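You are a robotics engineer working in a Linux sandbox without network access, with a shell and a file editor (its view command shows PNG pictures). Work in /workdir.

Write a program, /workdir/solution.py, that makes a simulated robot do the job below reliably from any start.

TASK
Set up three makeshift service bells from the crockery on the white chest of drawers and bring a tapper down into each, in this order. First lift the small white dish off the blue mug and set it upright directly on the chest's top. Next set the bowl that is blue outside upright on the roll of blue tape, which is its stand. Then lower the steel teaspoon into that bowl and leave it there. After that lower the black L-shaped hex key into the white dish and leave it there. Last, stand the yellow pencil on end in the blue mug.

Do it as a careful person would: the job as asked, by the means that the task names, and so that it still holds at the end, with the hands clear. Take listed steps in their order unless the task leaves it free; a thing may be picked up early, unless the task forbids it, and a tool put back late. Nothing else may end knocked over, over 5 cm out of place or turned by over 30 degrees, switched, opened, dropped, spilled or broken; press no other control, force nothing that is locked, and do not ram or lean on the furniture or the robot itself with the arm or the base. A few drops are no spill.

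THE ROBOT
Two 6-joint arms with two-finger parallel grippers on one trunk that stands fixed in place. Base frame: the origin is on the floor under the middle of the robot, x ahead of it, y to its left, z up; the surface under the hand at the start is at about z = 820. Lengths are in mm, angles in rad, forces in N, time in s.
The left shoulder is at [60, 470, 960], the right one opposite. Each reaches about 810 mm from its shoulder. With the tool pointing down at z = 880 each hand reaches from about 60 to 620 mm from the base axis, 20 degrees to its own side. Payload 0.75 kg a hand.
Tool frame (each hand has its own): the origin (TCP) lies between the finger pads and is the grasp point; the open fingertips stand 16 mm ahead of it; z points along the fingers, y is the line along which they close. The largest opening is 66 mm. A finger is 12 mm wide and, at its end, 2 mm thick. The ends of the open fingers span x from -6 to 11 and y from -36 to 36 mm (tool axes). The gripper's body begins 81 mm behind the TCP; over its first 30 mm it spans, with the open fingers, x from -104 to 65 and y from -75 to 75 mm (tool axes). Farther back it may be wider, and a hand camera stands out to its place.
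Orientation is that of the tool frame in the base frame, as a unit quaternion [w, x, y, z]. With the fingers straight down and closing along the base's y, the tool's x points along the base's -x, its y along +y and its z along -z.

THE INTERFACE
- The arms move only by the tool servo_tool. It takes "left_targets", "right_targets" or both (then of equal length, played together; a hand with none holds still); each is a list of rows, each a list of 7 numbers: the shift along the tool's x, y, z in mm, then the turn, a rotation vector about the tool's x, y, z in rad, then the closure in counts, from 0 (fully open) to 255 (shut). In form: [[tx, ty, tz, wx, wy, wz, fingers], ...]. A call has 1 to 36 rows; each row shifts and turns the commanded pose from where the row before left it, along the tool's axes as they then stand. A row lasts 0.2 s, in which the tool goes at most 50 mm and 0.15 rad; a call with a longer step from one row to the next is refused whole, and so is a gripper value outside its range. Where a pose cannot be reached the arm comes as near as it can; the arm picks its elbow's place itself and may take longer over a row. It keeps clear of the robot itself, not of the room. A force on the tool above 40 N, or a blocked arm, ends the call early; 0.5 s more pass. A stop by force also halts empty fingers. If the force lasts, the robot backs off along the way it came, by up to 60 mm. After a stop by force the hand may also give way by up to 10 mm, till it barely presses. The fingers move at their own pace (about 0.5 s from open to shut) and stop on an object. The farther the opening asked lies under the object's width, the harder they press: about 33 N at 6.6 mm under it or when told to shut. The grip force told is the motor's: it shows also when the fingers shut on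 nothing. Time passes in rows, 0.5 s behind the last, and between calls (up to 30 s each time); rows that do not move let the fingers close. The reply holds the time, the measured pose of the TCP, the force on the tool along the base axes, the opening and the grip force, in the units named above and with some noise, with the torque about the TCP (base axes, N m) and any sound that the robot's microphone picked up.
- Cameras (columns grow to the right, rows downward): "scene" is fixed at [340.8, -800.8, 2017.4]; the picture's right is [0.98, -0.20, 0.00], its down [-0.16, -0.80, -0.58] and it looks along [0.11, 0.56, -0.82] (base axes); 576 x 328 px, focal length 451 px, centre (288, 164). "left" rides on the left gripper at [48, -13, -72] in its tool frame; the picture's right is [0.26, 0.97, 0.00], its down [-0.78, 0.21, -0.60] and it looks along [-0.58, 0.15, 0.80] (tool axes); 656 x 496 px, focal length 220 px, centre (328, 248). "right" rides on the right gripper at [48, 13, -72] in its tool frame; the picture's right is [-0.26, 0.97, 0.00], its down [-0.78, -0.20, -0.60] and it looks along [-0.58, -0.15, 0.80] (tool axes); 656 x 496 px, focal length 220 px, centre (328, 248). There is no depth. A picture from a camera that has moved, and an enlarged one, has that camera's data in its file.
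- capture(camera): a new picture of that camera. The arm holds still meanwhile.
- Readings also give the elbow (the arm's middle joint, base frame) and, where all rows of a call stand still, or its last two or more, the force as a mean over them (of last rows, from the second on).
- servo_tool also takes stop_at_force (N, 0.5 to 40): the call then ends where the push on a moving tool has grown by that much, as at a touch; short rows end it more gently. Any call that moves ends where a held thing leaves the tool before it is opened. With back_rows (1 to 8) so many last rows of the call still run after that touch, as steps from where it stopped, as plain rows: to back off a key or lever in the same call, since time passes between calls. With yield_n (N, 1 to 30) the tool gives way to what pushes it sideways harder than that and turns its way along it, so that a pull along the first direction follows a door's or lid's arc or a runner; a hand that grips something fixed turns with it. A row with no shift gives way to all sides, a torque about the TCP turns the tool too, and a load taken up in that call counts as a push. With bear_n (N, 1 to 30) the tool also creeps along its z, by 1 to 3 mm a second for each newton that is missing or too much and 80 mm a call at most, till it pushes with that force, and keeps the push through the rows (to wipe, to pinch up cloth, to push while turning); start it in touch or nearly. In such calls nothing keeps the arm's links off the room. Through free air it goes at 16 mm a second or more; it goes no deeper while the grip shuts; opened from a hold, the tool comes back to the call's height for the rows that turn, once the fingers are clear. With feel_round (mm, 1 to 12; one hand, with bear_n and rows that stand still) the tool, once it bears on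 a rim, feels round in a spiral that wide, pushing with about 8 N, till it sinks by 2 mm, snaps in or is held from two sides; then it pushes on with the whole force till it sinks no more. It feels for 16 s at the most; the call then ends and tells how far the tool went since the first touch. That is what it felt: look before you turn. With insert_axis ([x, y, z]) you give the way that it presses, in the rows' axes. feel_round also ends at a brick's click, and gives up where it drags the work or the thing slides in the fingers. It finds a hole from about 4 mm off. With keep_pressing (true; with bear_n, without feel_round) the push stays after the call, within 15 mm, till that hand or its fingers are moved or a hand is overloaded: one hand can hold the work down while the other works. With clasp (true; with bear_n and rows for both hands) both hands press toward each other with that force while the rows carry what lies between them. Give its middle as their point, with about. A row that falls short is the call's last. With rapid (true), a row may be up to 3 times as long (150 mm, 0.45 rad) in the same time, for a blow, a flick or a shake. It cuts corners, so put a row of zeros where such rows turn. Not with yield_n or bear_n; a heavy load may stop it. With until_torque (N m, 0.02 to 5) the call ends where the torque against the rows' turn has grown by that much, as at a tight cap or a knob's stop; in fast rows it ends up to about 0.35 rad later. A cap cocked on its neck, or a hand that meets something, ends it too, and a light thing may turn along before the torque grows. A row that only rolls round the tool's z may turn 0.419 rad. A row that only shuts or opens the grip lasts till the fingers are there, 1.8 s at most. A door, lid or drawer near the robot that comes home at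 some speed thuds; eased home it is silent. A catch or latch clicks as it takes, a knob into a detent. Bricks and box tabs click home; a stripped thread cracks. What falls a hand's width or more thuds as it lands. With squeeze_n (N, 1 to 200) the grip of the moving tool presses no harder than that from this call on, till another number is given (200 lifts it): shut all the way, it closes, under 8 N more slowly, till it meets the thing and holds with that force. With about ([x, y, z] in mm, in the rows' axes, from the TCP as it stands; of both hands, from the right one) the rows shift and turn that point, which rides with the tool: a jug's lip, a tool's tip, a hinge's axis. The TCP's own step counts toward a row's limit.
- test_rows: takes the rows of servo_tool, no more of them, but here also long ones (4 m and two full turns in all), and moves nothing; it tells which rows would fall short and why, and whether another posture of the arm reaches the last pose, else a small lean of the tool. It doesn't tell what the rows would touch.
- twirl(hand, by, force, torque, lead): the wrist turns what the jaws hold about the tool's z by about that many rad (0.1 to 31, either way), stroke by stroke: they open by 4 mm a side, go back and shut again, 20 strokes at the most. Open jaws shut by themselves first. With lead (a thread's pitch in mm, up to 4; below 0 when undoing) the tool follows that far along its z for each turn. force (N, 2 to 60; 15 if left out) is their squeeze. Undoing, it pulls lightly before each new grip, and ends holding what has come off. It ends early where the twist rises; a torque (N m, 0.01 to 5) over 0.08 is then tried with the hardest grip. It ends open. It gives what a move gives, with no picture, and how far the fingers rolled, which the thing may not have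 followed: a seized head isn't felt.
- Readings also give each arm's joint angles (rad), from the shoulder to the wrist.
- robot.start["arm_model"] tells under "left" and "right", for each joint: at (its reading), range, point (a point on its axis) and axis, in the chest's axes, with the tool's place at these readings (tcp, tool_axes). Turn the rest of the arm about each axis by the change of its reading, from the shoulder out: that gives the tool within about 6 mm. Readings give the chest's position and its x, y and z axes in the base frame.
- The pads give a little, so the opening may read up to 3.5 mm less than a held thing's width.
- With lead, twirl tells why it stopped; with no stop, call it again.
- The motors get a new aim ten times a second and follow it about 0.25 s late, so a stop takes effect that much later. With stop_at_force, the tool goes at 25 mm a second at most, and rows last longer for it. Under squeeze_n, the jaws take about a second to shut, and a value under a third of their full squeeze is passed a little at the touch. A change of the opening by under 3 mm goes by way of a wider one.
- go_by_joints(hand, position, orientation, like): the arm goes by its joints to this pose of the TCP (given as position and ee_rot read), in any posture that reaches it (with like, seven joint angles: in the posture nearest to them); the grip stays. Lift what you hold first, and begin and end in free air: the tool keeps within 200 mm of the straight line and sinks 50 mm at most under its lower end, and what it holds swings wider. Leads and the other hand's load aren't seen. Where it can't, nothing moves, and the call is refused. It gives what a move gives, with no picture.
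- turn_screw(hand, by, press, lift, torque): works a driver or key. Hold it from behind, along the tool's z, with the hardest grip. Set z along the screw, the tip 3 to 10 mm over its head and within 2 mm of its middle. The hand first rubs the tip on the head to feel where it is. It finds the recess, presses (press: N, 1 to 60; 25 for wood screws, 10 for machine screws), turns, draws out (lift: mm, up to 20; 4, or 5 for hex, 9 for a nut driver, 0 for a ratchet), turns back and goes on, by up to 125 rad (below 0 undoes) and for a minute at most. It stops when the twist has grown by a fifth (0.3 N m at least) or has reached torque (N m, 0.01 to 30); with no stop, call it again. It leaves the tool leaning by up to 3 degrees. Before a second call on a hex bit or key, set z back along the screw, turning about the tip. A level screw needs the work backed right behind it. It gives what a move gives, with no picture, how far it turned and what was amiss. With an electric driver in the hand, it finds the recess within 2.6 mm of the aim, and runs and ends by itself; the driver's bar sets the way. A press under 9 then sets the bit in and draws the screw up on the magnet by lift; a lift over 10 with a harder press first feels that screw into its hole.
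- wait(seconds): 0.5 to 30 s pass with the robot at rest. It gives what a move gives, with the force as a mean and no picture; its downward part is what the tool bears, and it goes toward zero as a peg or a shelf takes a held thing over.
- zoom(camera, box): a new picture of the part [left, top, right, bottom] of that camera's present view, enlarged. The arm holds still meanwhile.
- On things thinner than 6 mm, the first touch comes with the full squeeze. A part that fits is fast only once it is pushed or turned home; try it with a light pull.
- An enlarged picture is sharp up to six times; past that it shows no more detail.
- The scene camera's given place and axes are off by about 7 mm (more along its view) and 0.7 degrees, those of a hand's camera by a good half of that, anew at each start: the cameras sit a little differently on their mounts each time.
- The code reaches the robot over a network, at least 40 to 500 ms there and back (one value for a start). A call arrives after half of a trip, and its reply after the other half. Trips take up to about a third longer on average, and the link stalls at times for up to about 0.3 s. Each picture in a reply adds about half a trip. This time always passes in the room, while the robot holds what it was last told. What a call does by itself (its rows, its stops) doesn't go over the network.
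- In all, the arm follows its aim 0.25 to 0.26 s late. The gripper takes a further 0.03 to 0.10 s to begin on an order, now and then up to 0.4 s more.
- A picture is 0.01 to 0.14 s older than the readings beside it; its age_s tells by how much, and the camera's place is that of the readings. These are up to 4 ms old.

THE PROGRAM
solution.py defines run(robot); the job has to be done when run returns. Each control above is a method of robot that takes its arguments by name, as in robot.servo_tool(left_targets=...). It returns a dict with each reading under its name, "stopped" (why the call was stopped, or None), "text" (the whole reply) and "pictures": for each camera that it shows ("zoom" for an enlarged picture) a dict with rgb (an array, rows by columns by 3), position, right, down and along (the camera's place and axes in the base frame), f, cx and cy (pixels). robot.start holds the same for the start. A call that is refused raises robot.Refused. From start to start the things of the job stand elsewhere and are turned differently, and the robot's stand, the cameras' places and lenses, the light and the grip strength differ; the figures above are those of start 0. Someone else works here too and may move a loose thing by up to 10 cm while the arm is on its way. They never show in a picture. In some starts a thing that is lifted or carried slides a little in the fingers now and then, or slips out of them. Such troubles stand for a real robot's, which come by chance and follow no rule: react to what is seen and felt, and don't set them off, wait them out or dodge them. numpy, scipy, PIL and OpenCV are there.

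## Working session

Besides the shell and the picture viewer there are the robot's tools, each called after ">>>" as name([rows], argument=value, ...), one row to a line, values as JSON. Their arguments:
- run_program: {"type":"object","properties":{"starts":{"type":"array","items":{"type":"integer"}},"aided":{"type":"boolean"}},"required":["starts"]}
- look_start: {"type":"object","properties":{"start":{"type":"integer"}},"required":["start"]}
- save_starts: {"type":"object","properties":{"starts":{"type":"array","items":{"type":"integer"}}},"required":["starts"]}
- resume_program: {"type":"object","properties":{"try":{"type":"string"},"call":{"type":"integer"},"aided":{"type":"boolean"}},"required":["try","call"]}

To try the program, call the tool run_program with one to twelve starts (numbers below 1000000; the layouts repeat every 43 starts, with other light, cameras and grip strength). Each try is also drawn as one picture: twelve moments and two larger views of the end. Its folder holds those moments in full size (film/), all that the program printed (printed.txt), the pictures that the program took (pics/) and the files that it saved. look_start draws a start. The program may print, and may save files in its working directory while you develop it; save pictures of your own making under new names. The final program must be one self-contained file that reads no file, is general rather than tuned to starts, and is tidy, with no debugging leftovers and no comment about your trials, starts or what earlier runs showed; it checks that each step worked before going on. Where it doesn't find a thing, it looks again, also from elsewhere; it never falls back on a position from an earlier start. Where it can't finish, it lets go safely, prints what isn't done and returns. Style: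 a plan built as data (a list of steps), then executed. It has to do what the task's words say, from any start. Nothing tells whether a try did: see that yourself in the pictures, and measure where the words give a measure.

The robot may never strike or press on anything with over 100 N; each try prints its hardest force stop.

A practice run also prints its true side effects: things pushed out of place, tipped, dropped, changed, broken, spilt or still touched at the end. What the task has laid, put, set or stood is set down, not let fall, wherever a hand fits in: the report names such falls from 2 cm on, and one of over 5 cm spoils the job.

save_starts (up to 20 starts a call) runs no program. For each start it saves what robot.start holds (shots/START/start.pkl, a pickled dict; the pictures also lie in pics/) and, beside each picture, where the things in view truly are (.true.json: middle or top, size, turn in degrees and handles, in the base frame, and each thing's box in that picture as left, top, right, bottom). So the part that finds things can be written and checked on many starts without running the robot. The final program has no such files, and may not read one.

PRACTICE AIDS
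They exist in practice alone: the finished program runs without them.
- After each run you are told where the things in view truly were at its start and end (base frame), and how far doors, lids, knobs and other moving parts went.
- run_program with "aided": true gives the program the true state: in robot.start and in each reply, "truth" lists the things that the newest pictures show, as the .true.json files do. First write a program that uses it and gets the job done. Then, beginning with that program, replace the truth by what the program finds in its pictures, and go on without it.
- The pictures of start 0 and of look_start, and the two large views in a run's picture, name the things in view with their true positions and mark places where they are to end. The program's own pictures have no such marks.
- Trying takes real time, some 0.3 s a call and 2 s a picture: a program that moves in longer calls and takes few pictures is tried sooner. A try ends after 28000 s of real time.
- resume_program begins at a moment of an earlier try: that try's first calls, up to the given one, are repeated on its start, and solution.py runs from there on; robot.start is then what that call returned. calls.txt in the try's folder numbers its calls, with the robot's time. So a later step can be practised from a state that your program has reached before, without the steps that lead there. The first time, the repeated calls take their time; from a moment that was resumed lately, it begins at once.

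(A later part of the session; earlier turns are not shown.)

```bash
cd /workdir; ls; wc -l parts/*.py dev/*.py; cat parts/p1_geometry.py parts/p2_shapes.py
```

```text
dev
out
parts
pics
runs
shots
solution.py
start0
  107 parts/p1_geometry.py
  259 parts/p2_shapes.py
  244 parts/p3_vision.py
  246 parts/p4_arm.py
   47 parts/p5_map.py
  194 parts/p6_plan.py
   23 parts/p8_steps.py
  149 parts/p9_job.py
   84 dev/cal.py
   65 dev/exp.py
   32 dev/exp_bowl.py
   56 dev/harness.py
   30 dev/kin.py
    5 dev/load.py
   33 dev/looks.py
    9 dev/mos.py
   32 dev/rp.py
    6 dev/tr.py
 1621 total
"""Sets up three service bells: dish, bowl and mug, each with its tapper.

The scene camera maps the chest's top. Each step of PLAN is then planned on that map, steered by the
camera of the working hand, and checked in a new survey before the next one begins.
Lengths are in mm and angles in rad; poses are 4 x 4 matrices in the base frame.
"""
from dataclasses import dataclass
from itertools import product

import cv2
import numpy as np
from scipy.spatial.transform import Rotation

# ---------------------------------------------------------------- geometry

UP = np.array([0.0, 0.0, 1.0])
DEG = np.pi / 180


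def unit(v):
    v = np.asarray(v, float)
    return v / np.maximum(np.linalg.norm(v, axis=-1, keepdims=True), 1e-9)


def shift(x, y=None, z=None):
    """The pose that shifts by a vector, or by three numbers (arrays of them give arrays of poses)."""
    v = np.asarray(x, float) if y is None else np.stack(np.broadcast_arrays(x, y, z), -1)
    pose = np.tile(np.eye(4), v.shape[:-1] + (1, 1))
    pose[..., :3, 3] = v
    return pose


def turn(axis, angle):
    """The pose that turns about the axis 'x', 'y' or 'z'."""
    i, j = {"x": (1, 2), "y": (2, 0), "z": (0, 1)}[axis]
    pose = np.tile(np.eye(4), np.shape(angle) + (1, 1))
    pose[..., i, i] = pose[..., j, j] = np.cos(angle)
    pose[..., j, i] = np.sin(angle)
    pose[..., i, j] = -np.sin(angle)
    return pose


def inverse(pose):
    return np.linalg.inv(pose)


def place(pose, points):
    """Points given in the frame of a pose (or of several), in the frame that the pose is given in."""
    return np.asarray(points, float) @ np.swapaxes(pose[..., :3, :3], -1, -2) + pose[..., None, :3, 3]


def nudged(pose, change):
    """The pose shifted by change[:3] and turned about its own origin by the rotation vector change[3:]."""
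    new = pose.copy()
    new[:3, 3] += change[:3]
    new[:3, :3] = Rotation.from_rotvec(change[3:]).as_matrix() @ pose[:3, :3]
    return new


def difference(new, old):
    """The change for which nudged(old, change) is new."""
    return np.r_[new[:3, 3] - old[:3, 3], Rotation.from_matrix(new[:3, :3] @ old[:3, :3].T).as_rotvec()]


def lever(arm):
    """Converts a small change about a pivot into the change about the point at `arm` from it."""
    matrix = np.eye(6)
    matrix[:3, 3:] = np.cross(arm, np.eye(3))
    return matrix


def spread(*sigmas):
    return np.diag(np.square(sigmas))


def apart(a, b):
    """The level distance between two poses."""
    return np.linalg.norm(a[..., :2, 3] - b[..., :2, 3], axis=-1)


def lean(pose):
    return np.arccos(np.clip(pose[..., 2, 2], -1, 1))


def to_polyline(points, corners):
    """The distances of points from a line through the corners."""
    least = np.inf
    for a, b in zip(corners[:-1], corners[1:]):
        off = points - a
        off = off - np.clip(off @ (b - a) / ((b - a) @ (b - a)), 0, 1)[..., None] * (b - a)
        least = np.minimum(least, np.einsum("...i,...i", off, off))
    return np.sqrt(least)


def along_polyline(corners, step):
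    """Points about a step apart on a line through the corners, whose further columns are blended too."""
    corners = np.asarray(corners, float)
    run = np.r_[0, np.cumsum(np.linalg.norm(np.diff(corners[:, :3], axis=0), axis=1))]
    at = np.linspace(0, run[-1], int(np.ceil(run[-1] / step)) + 1)
    return np.column_stack([np.interp(at, run, column) for column in corners.T])


def around(radius, height, count):
    angle = np.arange(count) * 2 * np.pi / count
    return np.column_stack([radius * np.cos(angle), radius * np.sin(angle), np.full(count, float(height))])


# ---------------------------------------------------------------- the things
#
# A thing's frame has its origin on the surface that it rests on, under its middle, with z up.
# Its outline, seen from an eye, is a table with a row for each point of it: the point, the outward
# normal of the plane of sight, the channel that shows the edge and the sign of its step outward
# (0 for either). Its probes are points that must show a certain colour.

TOP = 820.0                             # height of the chest's top
HALF_TOP = np.array([225.0, 450.0])     # half its depth and width
LIGHT, BLUE = 0, 1


def edge_rows(points, normals, channel, sign):
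    return np.column_stack([points, normals, np.full((len(points), 2), (channel, sign))])


def curve_edge(eye, points, tangents, outward, channel, sign):
    normals = unit(np.cross(tangents, eye - points))
    return edge_rows(points, normals * np.sign((normals * outward).sum(1))[:, None], channel, sign)


def line_edge(eye, a, b, outward, channel, sign, count):
    points = a + (b - a) * np.linspace(0.06, 0.94, count)[:, None]
    return curve_edge(eye, points, b - a, outward, channel, sign)


def ring_edge(eye, radius, height, channel, sign, count, side=0):
    """A level circle, or only its near (side 1) or far (side -1) part."""
    points = around(radius, height, count)
    outward = unit(points * [1, 1, 0])
    normals = unit(np.cross(np.cross(UP, outward), eye - points)) * np.sign(eye[2] - height)
    return edge_rows(points, normals, channel, sign)[side * ((eye - points) * outward).sum(1) >= 0]


def flank_edge(eye, profile, channel, sign, count):
    """Both flanks of a body of revolution whose profile is given as (radius, height), from below."""
    radii, heights = np.transpose(profile)
    height = np.linspace(heights[0], heights[-1], count + 2)[1:-1]
    radius = np.interp(height, heights, radii)
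    slope = (np.interp(height + 3, heights, radii) - np.interp(height - 3, heights, radii)) / 6
    cosine = (radius + slope * (eye[2] - height)) / max(np.hypot(*eye[:2]), 1.0)
    rows = []
    for way in (1, -1):
        angle = np.arctan2(eye[1], eye[0]) + way * np.arccos(np.clip(cosine, -1, 1))
        points = np.column_stack([radius * np.cos(angle), radius * np.sin(angle), height])
        normals = unit(np.column_stack([np.cos(angle), np.sin(angle), -slope]))
        rows.append(edge_rows(points, normals, channel, sign)[abs(cosine) < 0.95])
    return np.vstack(rows)


def rod_edge(eye, a, b, channel, sign, count):
    """Both sides of a round rod between two ends, each given as (x, y, z, radius)."""
    a, b = np.array(a, float), np.array(b, float)
    axis = a + (b - a) * np.linspace(0.04, 0.96, count)[:, None]
    normals = unit(np.cross((b - a)[:3], eye - axis[:, :3]))
    return np.vstack([edge_rows(axis[:, :3] + way * axis[:, 3:] * normals, way * normals, channel, sign)
                      for way in (1, -1)])


def end_edge(eye, end, outward, channel, sign):
    """The end of a rod; it counts four times, as nothing else tells the place along the rod."""
    points = np.tile(np.array(end, float), (4, 1))
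    return curve_edge(eye, points, np.cross(outward, eye - points), outward, channel, sign)


def near_side(eye, radius, height):
    points = around(radius, height, 24)
    return points[unit(points * [1, 1, 0]) @ unit(eye * [1, 1, 0]) > 0.45]


class Round:
    """A body of revolution: its section is a line of (radius, height) with a half thickness."""
    yaws = [0.0]

    def __init__(self):
        self.section = np.array(self.section, float)
        self.radius, self.height = self.section.max(0) + self.half
        rings = along_polyline(np.column_stack([self.section, np.zeros(len(self.section))]), 14)[:, :2]
        points = np.vstack([around(r, z, max(1, int(r / 2.2))) for r, z in rings])
        self.balls = np.column_stack([points, np.full(len(points), self.half)])
        self.hull = np.vstack([around(r + self.half, z, 24) for r, z in self.section])

    def distance(self, points):
        flat = np.stack([np.hypot(points[..., 0], points[..., 1]), points[..., 2]], -1)
        return to_polyline(flat, self.section) - self.half


class Slim:
    """A long thing: its spine is a line of (x, y, z, radius)."""
    yaws = np.arange(120) * 3 * DEG

    def __init__(self):
        self.spine = np.array(self.spine, float)
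        self.balls = along_polyline(self.spine, 7)
        self.radius = np.hypot(*self.spine[:, :2].T).max() + 3
        self.height = self.spine[:, 2].max() + 3

    def distance(self, points):
        return np.min([to_polyline(points, pair[:, :3]) - pair[:, 3].mean()
                       for pair in np.stack([self.spine[:-1], self.spine[1:]], 1)], 0)


class Dish(Round):
    name = "dish"
    section, half = [(0, 2), (36, 2), (43, 7), (46, 13), (48, 21)], 2.0
    rim, tilts, opening = (48.3, 23, 14 * DEG, 13), (-45, -30, -15, 0, 15, 30, 45), 30

    def outline(self, eye):
        return ring_edge(eye, 49.5, 22, LIGHT, 0, 72)

    def probes(self, eye):
        return [("pale", np.vstack([around(40, 22, 10), around(20, 22, 5)]))]


class Bowl(Round):
    name = "bowl"
    section, half = [(0, 7), (30, 7), (31, 2), (31, 7), (45, 14), (57, 24), (65, 36), (70, 50), (73, 66)], 2.0
    rim, tilts, opening = (73.3, 68, 12 * DEG, 22), (-60, -50, -40, -30, -15, 0, 15, 30, 40, 50, 60), 34

    def outline(self, eye):
        return np.vstack([ring_edge(eye, 73.3, 67.5, LIGHT, -1, 90)])

    def probes(self, eye):
        return [("pale", np.vstack([around(64, 67, 12), around(30, 67, 6)]))]


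class Tape(Round):
    name = "tape"
    section, half = [(42, 4), (51, 4), (51, 21), (42, 21), (42, 4)], 4.0

    def outline(self, eye):
        return np.vstack([ring_edge(eye, 55, 25, BLUE, -1, 48, side=-1), ring_edge(eye, 41, 25, BLUE, 1, 40),
                          ring_edge(eye, 55, 0.3, BLUE, -1, 48, side=1),
                          flank_edge(eye, [(55, 0), (55, 25)], BLUE, -1, 3)])

    def probes(self, eye):
        return [("blue", around(48, 25, 16)), ("not blue", around(28, 25, 8))]


class Mug(Round):
    name = "mug"
    section, half = [(0, 3), (36.5, 3), (36.5, 92.5)], 2.5
    handle = np.array([(40, 0, 80), (58, 0, 81), (70, 0, 68), (71, 0, 48), (60, 0, 32), (40, 0, 26)], float)

    def __init__(self):
        super().__init__()
        self.radius = 78

    def distance(self, points):
        return np.minimum(super().distance(points), to_polyline(points, self.handle) - 8)

    def outline(self, eye):
        return np.vstack([ring_edge(eye, 37.5, 2, BLUE, -1, 40, side=1), ring_edge(eye, 36, 94.5, BLUE, 1, 40),
                          flank_edge(eye, [(39, 3), (39, 92)], BLUE, -1, 12)])

    def probes(self, eye):
        return [("blue", np.vstack([near_side(eye, 39, height) for height in (10, 30, 50)]))]


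class Bottle(Round):
    name = "bottle"
    section, half = [(0, 16), (16, 16), (16, 140), (0, 200)], 16.0

    def outline(self, eye):
        return np.vstack([ring_edge(eye, 15.5, 216, BLUE, 1, 24, side=-1),
                          ring_edge(eye, 15.5, 203, BLUE, 1, 24, side=1)])

    def probes(self, eye):
        return [("yellow", around(9, 215, 8)), ("not yellow", around(32, 212, 12))]


class Spoon(Slim):
    name = "spoon"
    spine = [(-66, 0, 2.5, 3), (-48, 0, 3, 3), (0, 0, 10, 2.5), (24, 0, 11, 2.5), (40, 0, 8, 8), (60, 0, 8, 8)]
    holds, tilts, opening = (-30, -18), (-45, -30, -15, 0, 15, 30, 45), 30

    def outline(self, eye):
        angle = np.linspace(-2.7, 2.7, 24)
        head = np.column_stack([49.5 + 22 * np.cos(angle), 14.2 * np.sin(angle), np.full(24, 9.0)])
        tangents = np.column_stack([-22 * np.sin(angle), 14.2 * np.cos(angle), np.zeros(24)])
        return np.vstack([curve_edge(eye, head, tangents, head - [48, 0, 9], LIGHT, 0),
                          rod_edge(eye, (-66, 0, 2, 4.4), (-45, 0, 3, 4.4), LIGHT, 0, 4),
                          rod_edge(eye, (-42, 0, 3.3, 4.2), (18, 0, 12, 2.4), LIGHT, 0, 11),
                          end_edge(eye, (-70, 0, 2), -np.eye(3)[0], LIGHT, 0)])

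    def probes(self, eye):
        axis = along_polyline(self.spine[:4, :3], 9)
        beside = np.vstack([axis[:-2] + [0, 20, 0], axis[:-2] - [0, 20, 0], [(-88, 0, 0), (90, 0, 0)]])
        return [("busy", around(8, 9, 8) * [1.7, 1, 1] + [48, 0, 0]), ("busy", axis), ("calm", beside)]


class Key(Slim):
    """The short leg is at the +x end and points along +y; with the other face up, the frame's z points down."""
    name = "hex key"
    spine = [(-45, 0, 2.5, 2.7), (38, 0, 2.5, 2.7), (45, 7, 2.5, 2.7), (45, 31, 2.5, 2.7)]
    holds, tilts, opening = (-8, 6), (-45, -30, -15, 0, 15, 30, 45), 26

    def outline(self, eye):
        return np.vstack([rod_edge(eye, (-47, 0, 2.5, 2.7), (37, 0, 2.5, 2.7), LIGHT, 1, 16),
                          rod_edge(eye, (45, 8, 2.5, 2.7), (45, 33, 2.5, 2.7), LIGHT, 1, 7),
                          end_edge(eye, (-47.5, 0, 2.5), -np.eye(3)[0], LIGHT, 1),
                          end_edge(eye, (45, 33.5, 2.5), np.eye(3)[1], LIGHT, 1)])

    def probes(self, eye):
        long_leg, short_leg = along_polyline(self.spine[:2, :3], 7), along_polyline(self.spine[2:, :3], 5)
        beside = np.vstack([long_leg[:-1] + [0, 10, 0], long_leg - [0, 10, 0], short_leg + [10, 0, 0]])
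        return [("black", long_leg), ("black", short_leg), ("not black", beside)]


class Pencil(Slim):
    """The point is at the +x end."""
    name = "pencil"
    spine = [(-83, 0, 3.7, 3.8), (74, 0, 3.7, 3.8), (87, 0, 3.7, 1)]
    holds, tilts, opening = (-40, -28, 28, 40), (-45, -35, -25, -12, 0, 12, 25, 35, 45), 30

    def outline(self, eye):
        return np.vstack([rod_edge(eye, (-63, 0, 3.7, 3.7), (74, 0, 3.7, 3.7), BLUE, 1, 24),
                          rod_edge(eye, (76, 0, 3.7, 3.3), (85, 0, 3.7, 1.7), BLUE, 1, 2),
                          end_edge(eye, (-63.5, 0, 3.7), -np.eye(3)[0], BLUE, 1),
                          end_edge(eye, (-86.5, 0, 3.7), -np.eye(3)[0], BLUE, 1),
                          end_edge(eye, (86.5, 0, 3.7), np.eye(3)[0], BLUE, 1)])

    def probes(self, eye):
        axis = along_polyline([(-59, 0, 3.7), (75, 0, 3.7)], 8)
        return [("yellow", axis), ("not yellow", np.vstack([axis[::2] + [0, 12, 0], axis[::2] - [0, 12, 0]])),
                ("pink", along_polyline([(-84, 0, 3.7), (-80, 0, 3.7)], 2)), ("yellow", axis[[0, 0, -1, -1]])]


class Chest:
    """The rectangle of the chest's top; the frame's origin is its middle."""
    name = "chest"

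    def outline(self, eye):
        corners = np.array([(-1, -1, 0), (1, -1, 0), (1, 1, 0), (-1, 1, 0)]) * [*HALF_TOP, 0]
        return np.vstack([line_edge(eye, a, b, a + b, LIGHT, 0, int(np.linalg.norm(b - a) / 18))
                          for a, b in zip(corners, np.roll(corners, -1, 0))])

    def probes(self, eye):
        inside = np.array([(x, y, 0) for x in (-0.9, 0, 0.9) for y in np.linspace(-0.95, 0.95, 9)])
        return [("pale", inside * [*HALF_TOP, 0])]


class Edges:
    """Outlines given in the base frame, taken together as one shape at a pose that has no turn."""

    def __init__(self, rows, pose):
        self.rows = rows - np.r_[pose[:3, 3], np.zeros(5)]

    def outline(self, eye):
        return self.rows.copy()

    def probes(self, eye):
        return []


DISH, BOWL, TAPE, MUG, BOTTLE = Dish(), Bowl(), Tape(), Mug(), Bottle()
SPOON, KEY, PENCIL, CHEST = Spoon(), Key(), Pencil(), Chest()
```

```bash
cd /workdir; cat parts/p3_vision.py parts/p5_map.py
```

```text
# ---------------------------------------------------------------- seeing

def ramp(value, low, high):
    return np.clip((value - low) / (high - low), 0, 1)


def sample(image, pixels, outside=0.0):
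    """The image at an array of pixel positions."""
    flat = pixels.reshape(-1, 2).astype(np.float32)
    padded = np.zeros((len(flat) // 1024 + 1, 1024, 2), np.float32)
    padded.reshape(-1, 2)[:len(flat)] = flat
    values = cv2.remap(image, padded, None, cv2.INTER_LINEAR, borderValue=outside)
    return values.reshape(-1)[:len(flat)].reshape(pixels.shape[:-1])


def camera_pose(picture):
    pose = shift(picture["position"])
    axes = np.column_stack([picture["right"], picture["down"], picture["along"]])
    pose[:3, :3] = Rotation.from_matrix(axes).as_matrix()
    return pose


class View:
    """A picture with its camera. `open` is 0 where the picture tells nothing, as behind the fingers."""

    def __init__(self, picture, pose, top):
        self.rgb = picture["rgb"]
        self.pose, self.f = pose, picture["f"]
        self.centre = np.array([picture["cx"], picture["cy"]]) - 0.5
        self.open = np.zeros(self.rgb.shape[:2], np.float32)
        self.open[2:-2, 2:-2] = 1
        image = cv2.GaussianBlur(self.rgb.astype(np.float32), (0, 0), 0.8)
        image /= self.white(top)
        self.red = image[..., 0] - image[..., 1] - abs(image[..., 1] - image[..., 2]) / 2
        self.channels = (image @ np.float32([0.4, 0.45, 0.15]), image[..., 2] - image[..., 0])
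        self.colours = {}

    @property
    def eye(self):
        return self.pose[:3, 3]

    def project(self, points):
        local = (points - self.eye) @ self.pose[:3, :3]
        pixels = self.centre + self.f * local[..., :2] / np.maximum(local[..., 2:], 1.0)
        return np.where(local[..., 2:] > 5, np.clip(pixels, -20000, 20000), -20000)

    def white(self, top):
        """The colour of the chest's top in this light."""
        grid = np.array(list(product(np.linspace(-1, 1, 30), np.linspace(-1, 1, 60), [0])))
        pixels = self.project(place(top, grid * [*HALF_TOP, 0]))
        column, row = pixels[sample(self.open, pixels) > 0.5].astype(int).T
        colours = (self.rgb[row, column] if len(row) > 50 else self.rgb[::8, ::8]).reshape(-1, 3).astype(np.float32)
        brightness = colours.sum(1)
        return np.maximum(np.median(colours[brightness >= 0.75 * np.percentile(brightness, 85)], 0), 20)

    def colour(self, name):
        """How well each pixel fits the name, from 0 to 1."""
        if name not in self.colours:
            light, blue = self.channels
            if name.startswith("not "):
                fit = 1 - self.colour(name[4:])
            elif name == "blue":
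                fit = ramp(blue / (light + 0.15), 0.2, 0.4)
            elif name == "yellow":
                fit = ramp(-blue / (light + 0.15), 0.3, 0.5)
            elif name == "pink":
                fit = ramp(self.red / (light + 0.15), 0.04, 0.14)
            elif name == "black":
                fit = ramp(-light, -0.62, -0.42) * ramp(-abs(blue), -0.16, -0.1)
            elif name == "pale":
                fit = ramp(light, 0.45, 0.6) * ramp(-abs(blue), -0.28, -0.18)
            elif name == "busy":
                detail = abs(light - cv2.GaussianBlur(light, (0, 0), 4))
                fit = ramp(cv2.GaussianBlur(detail, (0, 0), 2), 0.008, 0.035) * ramp(-abs(blue), -0.2, -0.12)
            else:
                fit = 1 - self.colour("busy")
            self.colours[name] = fit.astype(np.float32)
        return self.colours[name]

    def cover(self, points, margin=0, mask=None):
        """Blanks the convex outline of the points in the mask, or else in `open`."""
        mask = self.open if mask is None else mask
        ahead = points[(points - self.eye) @ self.pose[:3, 2] > 6]
        if len(ahead) > 2:
            hull = cv2.convexHull(np.rint(self.project(ahead)).astype(np.int32))
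            cv2.fillConvexPoly(mask, hull, 0)
            if margin:
                cv2.polylines(mask, [hull], True, 0, 2 * margin)

    def edges(self, shape, pose, mask):
        """The open part of a shape's outline: its rows in the base frame, its pixels and their normals."""
        rows = shape.outline(place(inverse(pose), self.eye)[0])
        rows[:, :3], rows[:, 3:6] = place(pose, rows[:, :3]), rows[:, 3:6] @ pose[:3, :3].T
        pixels = self.project(rows[:, :3])
        seen = sample(mask, pixels) > 0.9
        return rows[seen], pixels[seen], unit(rows[seen, 3:6] @ self.pose[:3, :2]), seen.sum() / max(len(seen), 1)

    def steps(self, rows, pixels, normals, reach, mask):
        """For each point of an outline, the strength of its kind of edge at each pixel across it."""
        across = pixels[:, None] + np.arange(-reach - 1, reach + 2)[:, None] * normals[:, None]
        aside = normals[:, None, ::-1] * [1, -1]
        light, blue = (sum(sample(channel, across + k * aside) for k in (-1, 0, 1)) / 3 for channel in self.channels)
        profile = np.where(rows[:, 6:7] == LIGHT, light, blue)
        step = (profile[:, 2:] - profile[:, :-2]) / 2
        step = np.where(rows[:, 7:8] == 0, abs(step), step * rows[:, 7:8])
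        clear = sample(mask, across) > 0.9
        return np.maximum(step, 0) * (clear[:, 2:] & clear[:, :-2])

    def colour_score(self, shape, pose, offsets, mask):
        """How well the probes fit at the pose, shifted by each offset: that of the worst kind of probe."""
        scores = []
        for name, points in shape.probes(place(inverse(pose), self.eye)[0]):
            pixels = self.project(place(pose, points) + offsets[:, None])
            seen = sample(mask, pixels)
            scores.append(((sample(self.colour(name), pixels) * seen).sum(1) + 0.6) / (seen.sum(1) + 1))
        return np.min(scores, 0)


@dataclass
class Sighting:
    pose: np.ndarray
    support: float = 0.0        # share of the open outline that lies on edges
    share: float = 0.0          # share of the outline that is open
    colour: float = 0.0
    doubt: np.ndarray = None    # covariance of the pose

    @property
    def quality(self):
        return self.support * min(1.0, self.colour / 0.75) * min(1.0, self.share / 0.4)


def fit(view, shape, pose, doubt, reach, mask=None, seed=0):
    """Moves the shape, as far as the covariance `doubt` lets it, till its outline lies on the picture's edges.

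    Within a wide reach (in pixels) poses are drawn at random; a narrow one is settled by least squares.
    """
    mask = view.open if mask is None else mask
    random, prior, expected = np.random.default_rng(seed), np.linalg.inv(doubt), pose
    for reach in [r for r in (reach, reach * 2 // 3, reach // 3) if r > 4] + [4, 3, 2, 2]:
        rows, pixels, normals, share = view.edges(shape, pose, mask)
        if len(rows) < 8:
            return Sighting(expected, doubt=doubt)
        steps = view.steps(rows, pixels, normals, reach, mask)
        local = (rows[:, :3] - view.eye) @ view.pose[:3, :3]
        pull = np.column_stack([normals, -(normals * local[:, :2]).sum(1) / local[:, 2]])
        pull = view.f / local[:, 2:] * pull @ view.pose[:3, :3].T
        jacobian = np.column_stack([pull, np.cross(rows[:, :3] - pose[:3, 3], pull)])
        off, each, change = difference(pose, expected), np.arange(len(rows)), np.zeros(6)
        if reach > 4:
            scatter = np.linalg.inv(jacobian.T @ jacobian / len(rows) / (reach / 2.5) ** 2 + prior)
            scatter = np.linalg.cholesky(scatter + 1e-12 * np.eye(6))
            strength = np.pad(steps / (steps + 0.03), ((0, 0), (1, 1)))
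            for scale in (1, 0.6, 0.35, 0.2, 0.1):
                blurred = cv2.GaussianBlur(strength, (0, 1), max(0.6, reach * scale / 8))
                draws = np.vstack([change, change + scale * random.standard_normal((1500, 6)) @ scatter.T])
                at = np.clip(np.rint(draws @ jacobian.T).astype(int) + reach + 1, 0, 2 * reach + 2)
                strain = ((draws + off) @ prior * (draws + off)).sum(1)
                change = draws[np.argmax(blurred[each, at].sum(1) - 0.15 * strain)]
        else:
            peak = np.clip(steps.argmax(1), 1, 2 * reach - 1)
            before, here, after = (steps[each, peak + k] for k in (-1, 0, 1))
            found = (here > 0.007) & (here >= before) & (here >= after)
            miss = peak - reach + np.clip((before - after) / np.minimum(2 * (before - 2 * here + after), -1e-6), -1, 1)
            for _ in range(5):
                left = miss - jacobian @ change
                weights = found / (1 + (left / 0.8) ** 2)
                firmness = jacobian.T @ (jacobian * weights[:, None]) + prior
                change = np.linalg.solve(firmness, jacobian.T @ (weights * miss) - prior @ off)
        pose = nudged(pose, change)
    support = (found * ramp(-abs(left), -2.0, -1.0) * ramp(here, 0.004, 0.012)).mean()
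    colour = view.colour_score(shape, pose, np.zeros((1, 3)), mask)[0] if shape.probes(view.eye) else 1.0
    return Sighting(pose, support, share, colour, np.linalg.inv(firmness))


def likely_poses(view, shape, bases, offsets, mask, count):
    """The best few of all base poses, each shifted by every offset, by their probes and outlines."""
    middle, found = offsets.mean(0), []
    offsets = offsets - middle
    for base in bases:
        base = shift(middle) @ base
        colour = view.colour_score(shape, base, offsets, mask)
        hopeful, colour = offsets[colour > 0.45], colour[colour > 0.45]
        rows = shape.outline(place(inverse(base), view.eye)[0])[::2]
        points, normals = place(base, rows[:, :3]), rows[:, 3:6] @ base[:3, :3].T
        for start in range(0, len(hopeful), 4000):
            at = points + hopeful[start:start + 4000, None]
            span = np.maximum(np.linalg.norm(at - view.eye, axis=-1, keepdims=True) * 1.3 / view.f, 1.5)
            outer, inner = view.project(at + span * normals), view.project(at - span * normals)
            step = np.zeros(at.shape[:2])
            for number, channel in enumerate(view.channels):
                k = rows[:, 6] == number
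                step[:, k] = sample(channel, outer[:, k]) - sample(channel, inner[:, k])
            step = np.maximum(np.where(rows[:, 7] == 0, abs(step), step * rows[:, 7]), 0)
            seen = sample(mask, outer) * sample(mask, inner)
            edge = (step / (step + 0.05) * seen).sum(1) / np.maximum(seen.sum(1), 0.55 * len(rows))
            score = edge * colour[start:start + 4000]
            found += [(score[i], shift(hopeful[start + i]) @ base) for i in np.argsort(-score)[:40]]
    best = []
    for _, pose in sorted(found, key=lambda entry: -entry[0]):
        if all(apart(pose, other) > 8 or np.abs(pose - other)[:3, :3].max() > 0.25 for other in best):
            best.append(pose)
            if len(best) == count:
                break
    return best


def level_grid(middle, half, step):
    x, y = np.meshgrid(*(np.arange(-h, h + step / 2, step) for h in half))
    return np.column_stack([x.ravel(), y.ravel(), np.zeros(x.size)]) + [middle[0], middle[1], 0]


def search(view, shape, bases, offsets, doubt, mask=None, count=4):
    """The best sighting of the shape at any of the base poses, shifted by any of the offsets."""
    mask = view.open if mask is None else mask
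    if isinstance(shape, Slim):
        name, points = shape.probes(view.eye)[0]
        spots = offsets + [0, 0, bases[0][2, 3] + points[:, 2].mean()]
        pixels = view.project(spots)
        offsets = offsets[sample(cv2.dilate(view.colour(name) * mask, np.ones((3, 3))), pixels) > 0.5]
        bases = [base @ shift(-points.mean(0) * [1, 1, 0]) for base in bases]
    poses = likely_poses(view, shape, bases, offsets, mask, count) if len(offsets) else []
    sightings = [fit(view, shape, pose, doubt, 6, mask) for pose in poses]
    return max(sightings, key=lambda sighting: sighting.quality, default=Sighting(None))


def joined(wide, tiles):
    """One large picture from a camera's whole view and enlarged parts of it."""
    f = max(tile["f"] for tile in tiles)
    centre = np.array([wide["cx"], wide["cy"]]) * f / wide["f"]
    size = (2 * centre).astype(int)
    canvas = np.zeros((size[1], size[0], 3), np.uint8)
    for picture in [wide] + tiles:
        scale = f / picture["f"]
        origin = centre - 0.5 - scale * (np.array([picture["cx"], picture["cy"]]) - 0.5)
        warp = np.column_stack([scale * np.eye(2), origin])
        part = cv2.warpAffine(picture["rgb"], warp, size, flags=cv2.INTER_CUBIC, borderMode=cv2.BORDER_REPLICATE)
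        inside = cv2.warpAffine(np.ones(picture["rgb"].shape[:2], np.uint8), warp, size, flags=cv2.INTER_NEAREST) > 0
        if picture is not wide:
            gain = canvas[inside].mean(0) / part[inside].mean(0)
            part = np.clip(part * gain.astype(np.float32), 0, 255).astype(np.uint8)
        canvas[inside | (picture is wide)] = part[inside | (picture is wide)]
    return {"rgb": canvas, "f": f, "cx": centre[0], "cy": centre[1]}


# ---------------------------------------------------------------- the map

class Table:
    """The chest's top and the pose of each thing on it."""

    def __init__(self, top, things=()):
        self.top, self.things = top, dict(things)

    def changed(self, shape, pose):
        return Table(self.top, {**self.things, shape: pose})

    def margin(self, points):
        """How far points lie inside the edge of the top."""
        return (HALF_TOP - abs(place(inverse(self.top), points)[..., :2])).min(-1)

    def clearance(self, balls, without=(), floor=True):
        """The least gap, up to 40 mm, that each set of balls leaves to the things, the top and the walls."""
        centres, radii = balls[..., :3], balls[..., 3]
        gaps = np.minimum((self.top[:2, 3] + HALF_TOP + 10 - centres[..., :2]).min(-1) - radii, 40.0)
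        if floor:
            gaps = np.minimum(gaps, centres[..., 2] - TOP - radii)
        for shape, pose in self.things.items():
            if shape not in without:
                local = place(inverse(pose), centres)
                near = (np.hypot(local[..., 0], local[..., 1]) - radii < shape.radius + 40) & \
                       (local[..., 2] - radii < shape.height + 40)
                gaps[near] = np.minimum(gaps[near], shape.distance(local[near]) - radii[near])
        return gaps.min(-1)

    def mask(self, view, shape, pose):
        """Where the view is open and no other thing stands before the shape."""
        mask, eye = view.open.copy(), shift(view.eye)
        for other, at in self.things.items():
            if other is not shape and isinstance(other, Round):
                if shape is not CHEST and apart(at, pose) < other.radius:
                    before = at[2, 3] > pose[2, 3]
                else:
                    before = not isinstance(shape, Round) or apart(at, eye) < apart(pose, eye)
                if before:
                    view.cover(place(at, other.hull), 3, mask)
        return mask

    def landmarks(self, view, without=()):
        return np.vstack([view.edges(shape, pose, self.mask(view, shape, pose))[0]
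                          for shape, pose in {CHEST: self.top, **self.things}.items() if shape not in without])
```

```bash
cd /workdir; cat parts/p4_arm.py
```

```text
# ---------------------------------------------------------------- the arms

LINKS = (305.9, 300.0, 200.0)           # shoulder to elbow, to wrist, to TCP
FINGERTIP = np.array([4.3, 0.0, 16.0])  # middle of the fingertips in the tool frame
WIDEST = 66.0
STICKING = np.array([0.12, 0.45, 0.35, 0.1, 0.1, 0.2]) * DEG    # least lead of the aim that moves each joint
PLAY = spread(*np.array([0.4, 0.6, 0.6, 2.5, 1.2, 3.0]) * DEG, 4, 4, 3)     # of the joints, and the map's offset


class Setback(Exception):
    """Something went otherwise than planned; the step begins anew with a look at the chest."""


def finger_span(z):
    """A finger's section at the height z in the tool frame: from x, to x, and from y, to y beyond half the gap."""
    back = 15.0 - z
    return -0.5 - 0.34 * back, 9.3 + 0.2 * back, 0.09 * back, 2 + 0.42 * back


def finger_balls(gap):
    balls = []
    for z in (13.5, 8, 0, -11, -25, -42, -62):
        x0, x1, y0, y1 = finger_span(z)
        radius = max(2.0, (y1 - y0) / 2)
        balls += [(x, way * (gap + y0 + y1) / 2, z, radius)
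                  for x in np.linspace(x0 + radius, x1 - radius, 3) for way in (1, -1)]
    return np.array(balls)


def body_balls(side):
    rail = [(0, y, -102, 24) for y in np.linspace(-54, 54, 5)]
    spine = [(x, 0, -105, 27) for x in np.linspace(-80, 40, 6)]
    wrist = [(0, 0, z, 44) for z in (-135, -165, -200)]
    return np.array(rail + spine + wrist + [(54, -13 * side, -86, 24)], float)


def place_balls(pose, balls):
    centres = place(pose, balls[:, :3])
    return np.concatenate([centres, np.broadcast_to(balls[:, 3:], centres.shape[:-1] + (1,))], -1)


class Fingers:
    """The edges of the open fingers that the hand's own camera sees, in the tool frame."""

    def outline(self, eye):
        rows = []
        for way in (1, -1):
            a, b, c, d = np.array([(9.3, 33, 15.5), (-0.45, 32.55, 14.5), (-21.9, 38.2, -48.1),
                                   (18.6, 50.9, -28.7)]) * [1, way, 1]
            rows += [line_edge(eye, p, q, (p + q) / 2 - inside, LIGHT, 1, count)
                     for p, q, inside, count in ((a, b, d, 6), (b, c, d, 16), (a, d, c, 16))]
        return np.vstack(rows)

    def probes(self, eye):
        return []


class Arm:
    """One arm. Its poses are true ones on the map; `play` is what lies between them and the readings."""

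    def __init__(self, robot, hand):
        self.robot, self.hand = robot, hand
        self.side = 1 if hand == "left" else -1
        self.shoulder = np.array([60.0, 470.0 * self.side, 960.0])
        self.body = body_balls(self.side)
        self.home = shift(130, 219 * self.side, 1090) @ turn("z", -1.3 * self.side) @ turn("y", np.pi - 0.1)
        self.play, self.doubt = np.zeros(9), PLAY.copy()
        self.counts = 0
        self.load = None        # the shape in the fingers and its pose in the tool frame
        self.take_reading(robot.start)
        self.aim = self.looked_from = self.angles
        self.mount = inverse(self.chain(self.angles)[-1]) @ camera_pose(robot.start["pictures"][hand])
        self.calibrated = False

    # The linkage

    def chain(self, angles):
        """The frames of the six joints and of the tool."""
        frames = [shift(self.shoulder)]
        for axis, length, angle in zip("zyyzyz", (0, 0, *LINKS[:2], 0, 0), np.moveaxis(angles, -1, 0)):
            frames.append(frames[-1] @ shift(0, 0, length) @ turn(axis, angle))
        return frames[1:] + [frames[-1] @ shift(0, 0, LINKS[2])]

    def wrist(self, pose):
        return pose[..., :3, 3] - LINKS[2] * pose[..., :3, 2] - self.shoulder

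    def solve(self, pose):
        """The joint angles for a pose (or several), with the elbow up."""
        x, y, z = np.moveaxis(self.wrist(pose), -1, 0)
        upper, fore = LINKS[:2]
        elbow = np.arccos(np.clip((x * x + y * y + z * z - upper ** 2 - fore ** 2) / (2 * upper * fore), -1, 1))
        heading = np.arctan2(y, x)
        reach = np.arctan2(np.hypot(x, y), z) - np.arctan2(fore * np.sin(elbow), upper + fore * np.cos(elbow))
        rest = turn("y", -reach - elbow) @ turn("z", -heading) @ pose
        return np.stack([heading, reach, elbow, np.arctan2(rest[..., 1, 2], rest[..., 0, 2]), lean(rest),
                         np.arctan2(rest[..., 2, 1], -rest[..., 2, 0])], -1)

    def strain(self, pose):
        """How hard a pose is for the arm: 0 at ease, and without bounds near a limit or a straight wrist."""
        _, reach, elbow, twist, bend, roll = np.moveaxis(self.solve(pose), -1, 0)
        stretch = np.linalg.norm(self.wrist(pose), axis=-1)
        parts = np.array([ramp(stretch, 530, 592), ramp(reach, 1.25, 1.39), ramp(elbow, 2.4, 2.8),
                          ramp(abs(twist), 1.2, 2.5), ramp(-bend, -0.6, -0.22), ramp(bend, 1.95, 2.15),
                          ramp(abs(roll), 2.6, 2.95)])
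        return np.where(parts.max(0) < 1, (parts ** 3).sum(0), np.inf)

    def raised(self, pose, height):
        """The pose lifted, and drawn toward the shoulder where the arm would be too short for it."""
        wrist = self.wrist(pose)
        longest = np.maximum(np.linalg.norm(wrist, axis=-1), 580)
        level = np.sqrt(np.maximum(longest ** 2 - (wrist[..., 2] + height) ** 2, 1))
        excess = np.maximum(1 - level / np.hypot(wrist[..., 0], wrist[..., 1]), 0)
        return shift(-excess * wrist[..., 0], -excess * wrist[..., 1], height) @ pose

    def links(self, pose):
        """Balls along the forearm and the upper arm."""
        frames = self.chain(self.solve(pose))
        return np.concatenate([place_balls(frames[k], np.array([(0, 0, z, 42.0) for z in range(100, 301, 50)]))
                               for k in (1, 2)], -2)

    # Readings

    def take_reading(self, reply):
        w, x, y, z = reply[f"{self.hand}_ee_rot"]
        read = shift(reply[f"{self.hand}_position"])
        read[:3, :3] = Rotation.from_quat([x, y, z, w]).as_matrix()
        self.angles, self.gap = self.solve(read), reply[f"{self.hand}_finger_gap"]

    @property
    def pose(self):
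        return shift(self.play[6:]) @ self.chain(self.angles + self.play[:6])[-1]

    def angles_for(self, pose):
        return self.solve(shift(-self.play[6:]) @ pose) - self.play[:6]

    def sensitivity(self):
        """How the tool's pose changes with the play."""
        *joints, tool = self.chain(self.angles + self.play[:6])
        axes = [frame[:3, "xyz".index(axis)] for frame, axis in zip(joints, "zyyzyz")]
        columns = [np.r_[np.cross(axis, tool[:3, 3] - frame[:3, 3]), axis] for frame, axis in zip(joints, axes)]
        return np.column_stack(columns + [np.eye(6, 3)])

    # Moves

    def play_rows(self, rows, **options):
        for start in range(0, len(rows), 36):
            reply = self.robot.servo_tool(**{f"{self.hand}_targets": rows[start:start + 36]}, **options)
            self.take_reading(reply)
            if reply["stopped"]:
                self.aim = self.angles
                raise Setback(f"the {self.hand} arm stopped: {reply['stopped']}")

    def run_to(self, aims, pace=30.0):
        """Takes the aim through these joint angles, at most `pace` mm a row."""
        rows = []
        for aim in aims:
            line = self.chain(np.linspace(self.aim, aim, 9))[-1]
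            steps = np.array([difference(b, a) for a, b in zip(line, line[1:])])
            effort = np.maximum(np.linalg.norm(steps[:, :3], axis=1) / pace,
                                np.linalg.norm(steps[:, 3:], axis=1) / (pace / 280))
            line = self.chain(np.linspace(self.aim, aim, int(8 * effort.max()) + 2))[-1]
            rows += [[*difference(inverse(a) @ b, np.eye(4)).tolist(), self.counts] for a, b in zip(line, line[1:])]
            self.aim = aim
        self.play_rows(rows + [[0] * 6 + [self.counts]])

    def travel(self, poses):
        goals = [self.angles_for(pose) for pose in poses]
        before = goals[-2] if len(goals) > 1 else self.angles
        goals[-1] = goals[-1] + STICKING * np.sign(goals[-1] - before)
        self.run_to(goals, 22.0 if self.load else 35.0)

    def steer(self, pose):
        """A short move. Each joint's aim leads its goal by as much as the joint has been sticking."""
        goal, lead = self.angles_for(pose), self.aim - self.angles
        way = np.sign(goal - self.angles)
        far = abs(goal - self.angles) > STICKING / 5
        self.run_to([goal + np.where(far, way * np.maximum(way * lead, STICKING), lead)], 12.0)

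    def miss(self, pose):
        change = difference(pose, self.pose)
        return np.linalg.norm(change[:3]) + 40 * np.linalg.norm(change[3:])

    def settle(self, pose, within=2.0, tries=5):
        for _ in range(tries):
            if self.miss(pose) > within:
                self.steer(pose)

    def touch_down(self, pose, above, below):
        """Creeps down from above the pose to below it, till something bears the hand. Tells if anything did."""
        heights = np.arange(above, -below - 1, -2.5)
        goals = self.angles_for(self.raised(pose, heights))
        way = np.sign(goals[-1] - goals[0])
        lead = way * np.maximum(way * (self.aim - self.angles), STICKING)
        reached = []
        for k, goal in enumerate(goals):
            self.run_to([goal + lead], 12.0)
            reached.append(self.pose[2, 3])
            if k > 3 and reached[-4] - reached[-1] < 2.5:
                note("touch", np.array(reached) - pose[2, 3])
                self.run_to([goals[k - 3] + lead], 12.0)
                return True
        note("no touch", np.array(reached) - pose[2, 3])
        return False

    def open(self, gap):
        self.counts = int(np.clip(255 * (1 - gap / WIDEST), 0, 255))
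        self.play_rows([[0] * 6 + [self.counts]] * 3)

    def shut(self, force):
        self.counts = 255
        self.play_rows([[0] * 6 + [255]] * 7, squeeze_n=force)

    # The hand's camera

    def view(self, top):
        picture = self.robot.capture(camera=self.hand)["pictures"][self.hand]
        view = View(picture, self.pose @ self.mount, top)
        if not self.calibrated and self.gap > WIDEST - 2:
            seen = fit(view, Fingers(), self.pose, spread(4, 4, 4, 0.005, 0.005, 0.005), 24)
            if seen.support > 0.6:
                self.mount, self.calibrated = inverse(seen.pose) @ view.pose, True
                view.pose = self.pose @ self.mount
        for way in (1, -1):
            corners = [(x, way * (self.gap / 2 + y), z) for z in np.linspace(16, -75, 20)
                       for x in finger_span(z)[:2] for y in finger_span(z)[2:]]
            knuckle = [(26, way * (self.gap / 2 + y), z) for y in (8, 30) for z in (-45, -60)]
            view.cover(place(self.pose, corners + knuckle), 4)
        return view

    def locate(self, view, landmarks):
        """Corrects the play, and with it the view's pose, by where the landmarks' edges lie in the view."""
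        self.doubt += PLAY * min(0.5, 0.01 + 0.25 * np.sum((self.angles - self.looked_from) ** 2))
        self.looked_from = self.angles
        jacobian, pivot = self.sensitivity(), shift(self.pose[:3, 3])
        doubt = jacobian @ self.doubt @ jacobian.T
        reach = int(np.clip(700 * np.sqrt(np.trace(doubt[3:, 3:])), 9, 36))
        seen = max((fit(view, Edges(landmarks, pivot), pivot, doubt, reach, seed=seed) for seed in range(3)),
                   key=lambda sighting: sighting.support)
        if seen.support > 0.45:
            gain = self.doubt @ jacobian.T @ np.linalg.inv(doubt)
            self.play -= gain @ difference(seen.pose, pivot)
            self.doubt -= gain @ (doubt - seen.doubt) @ gain.T
            view.pose = self.pose @ self.mount
        return seen.support > 0.45
```

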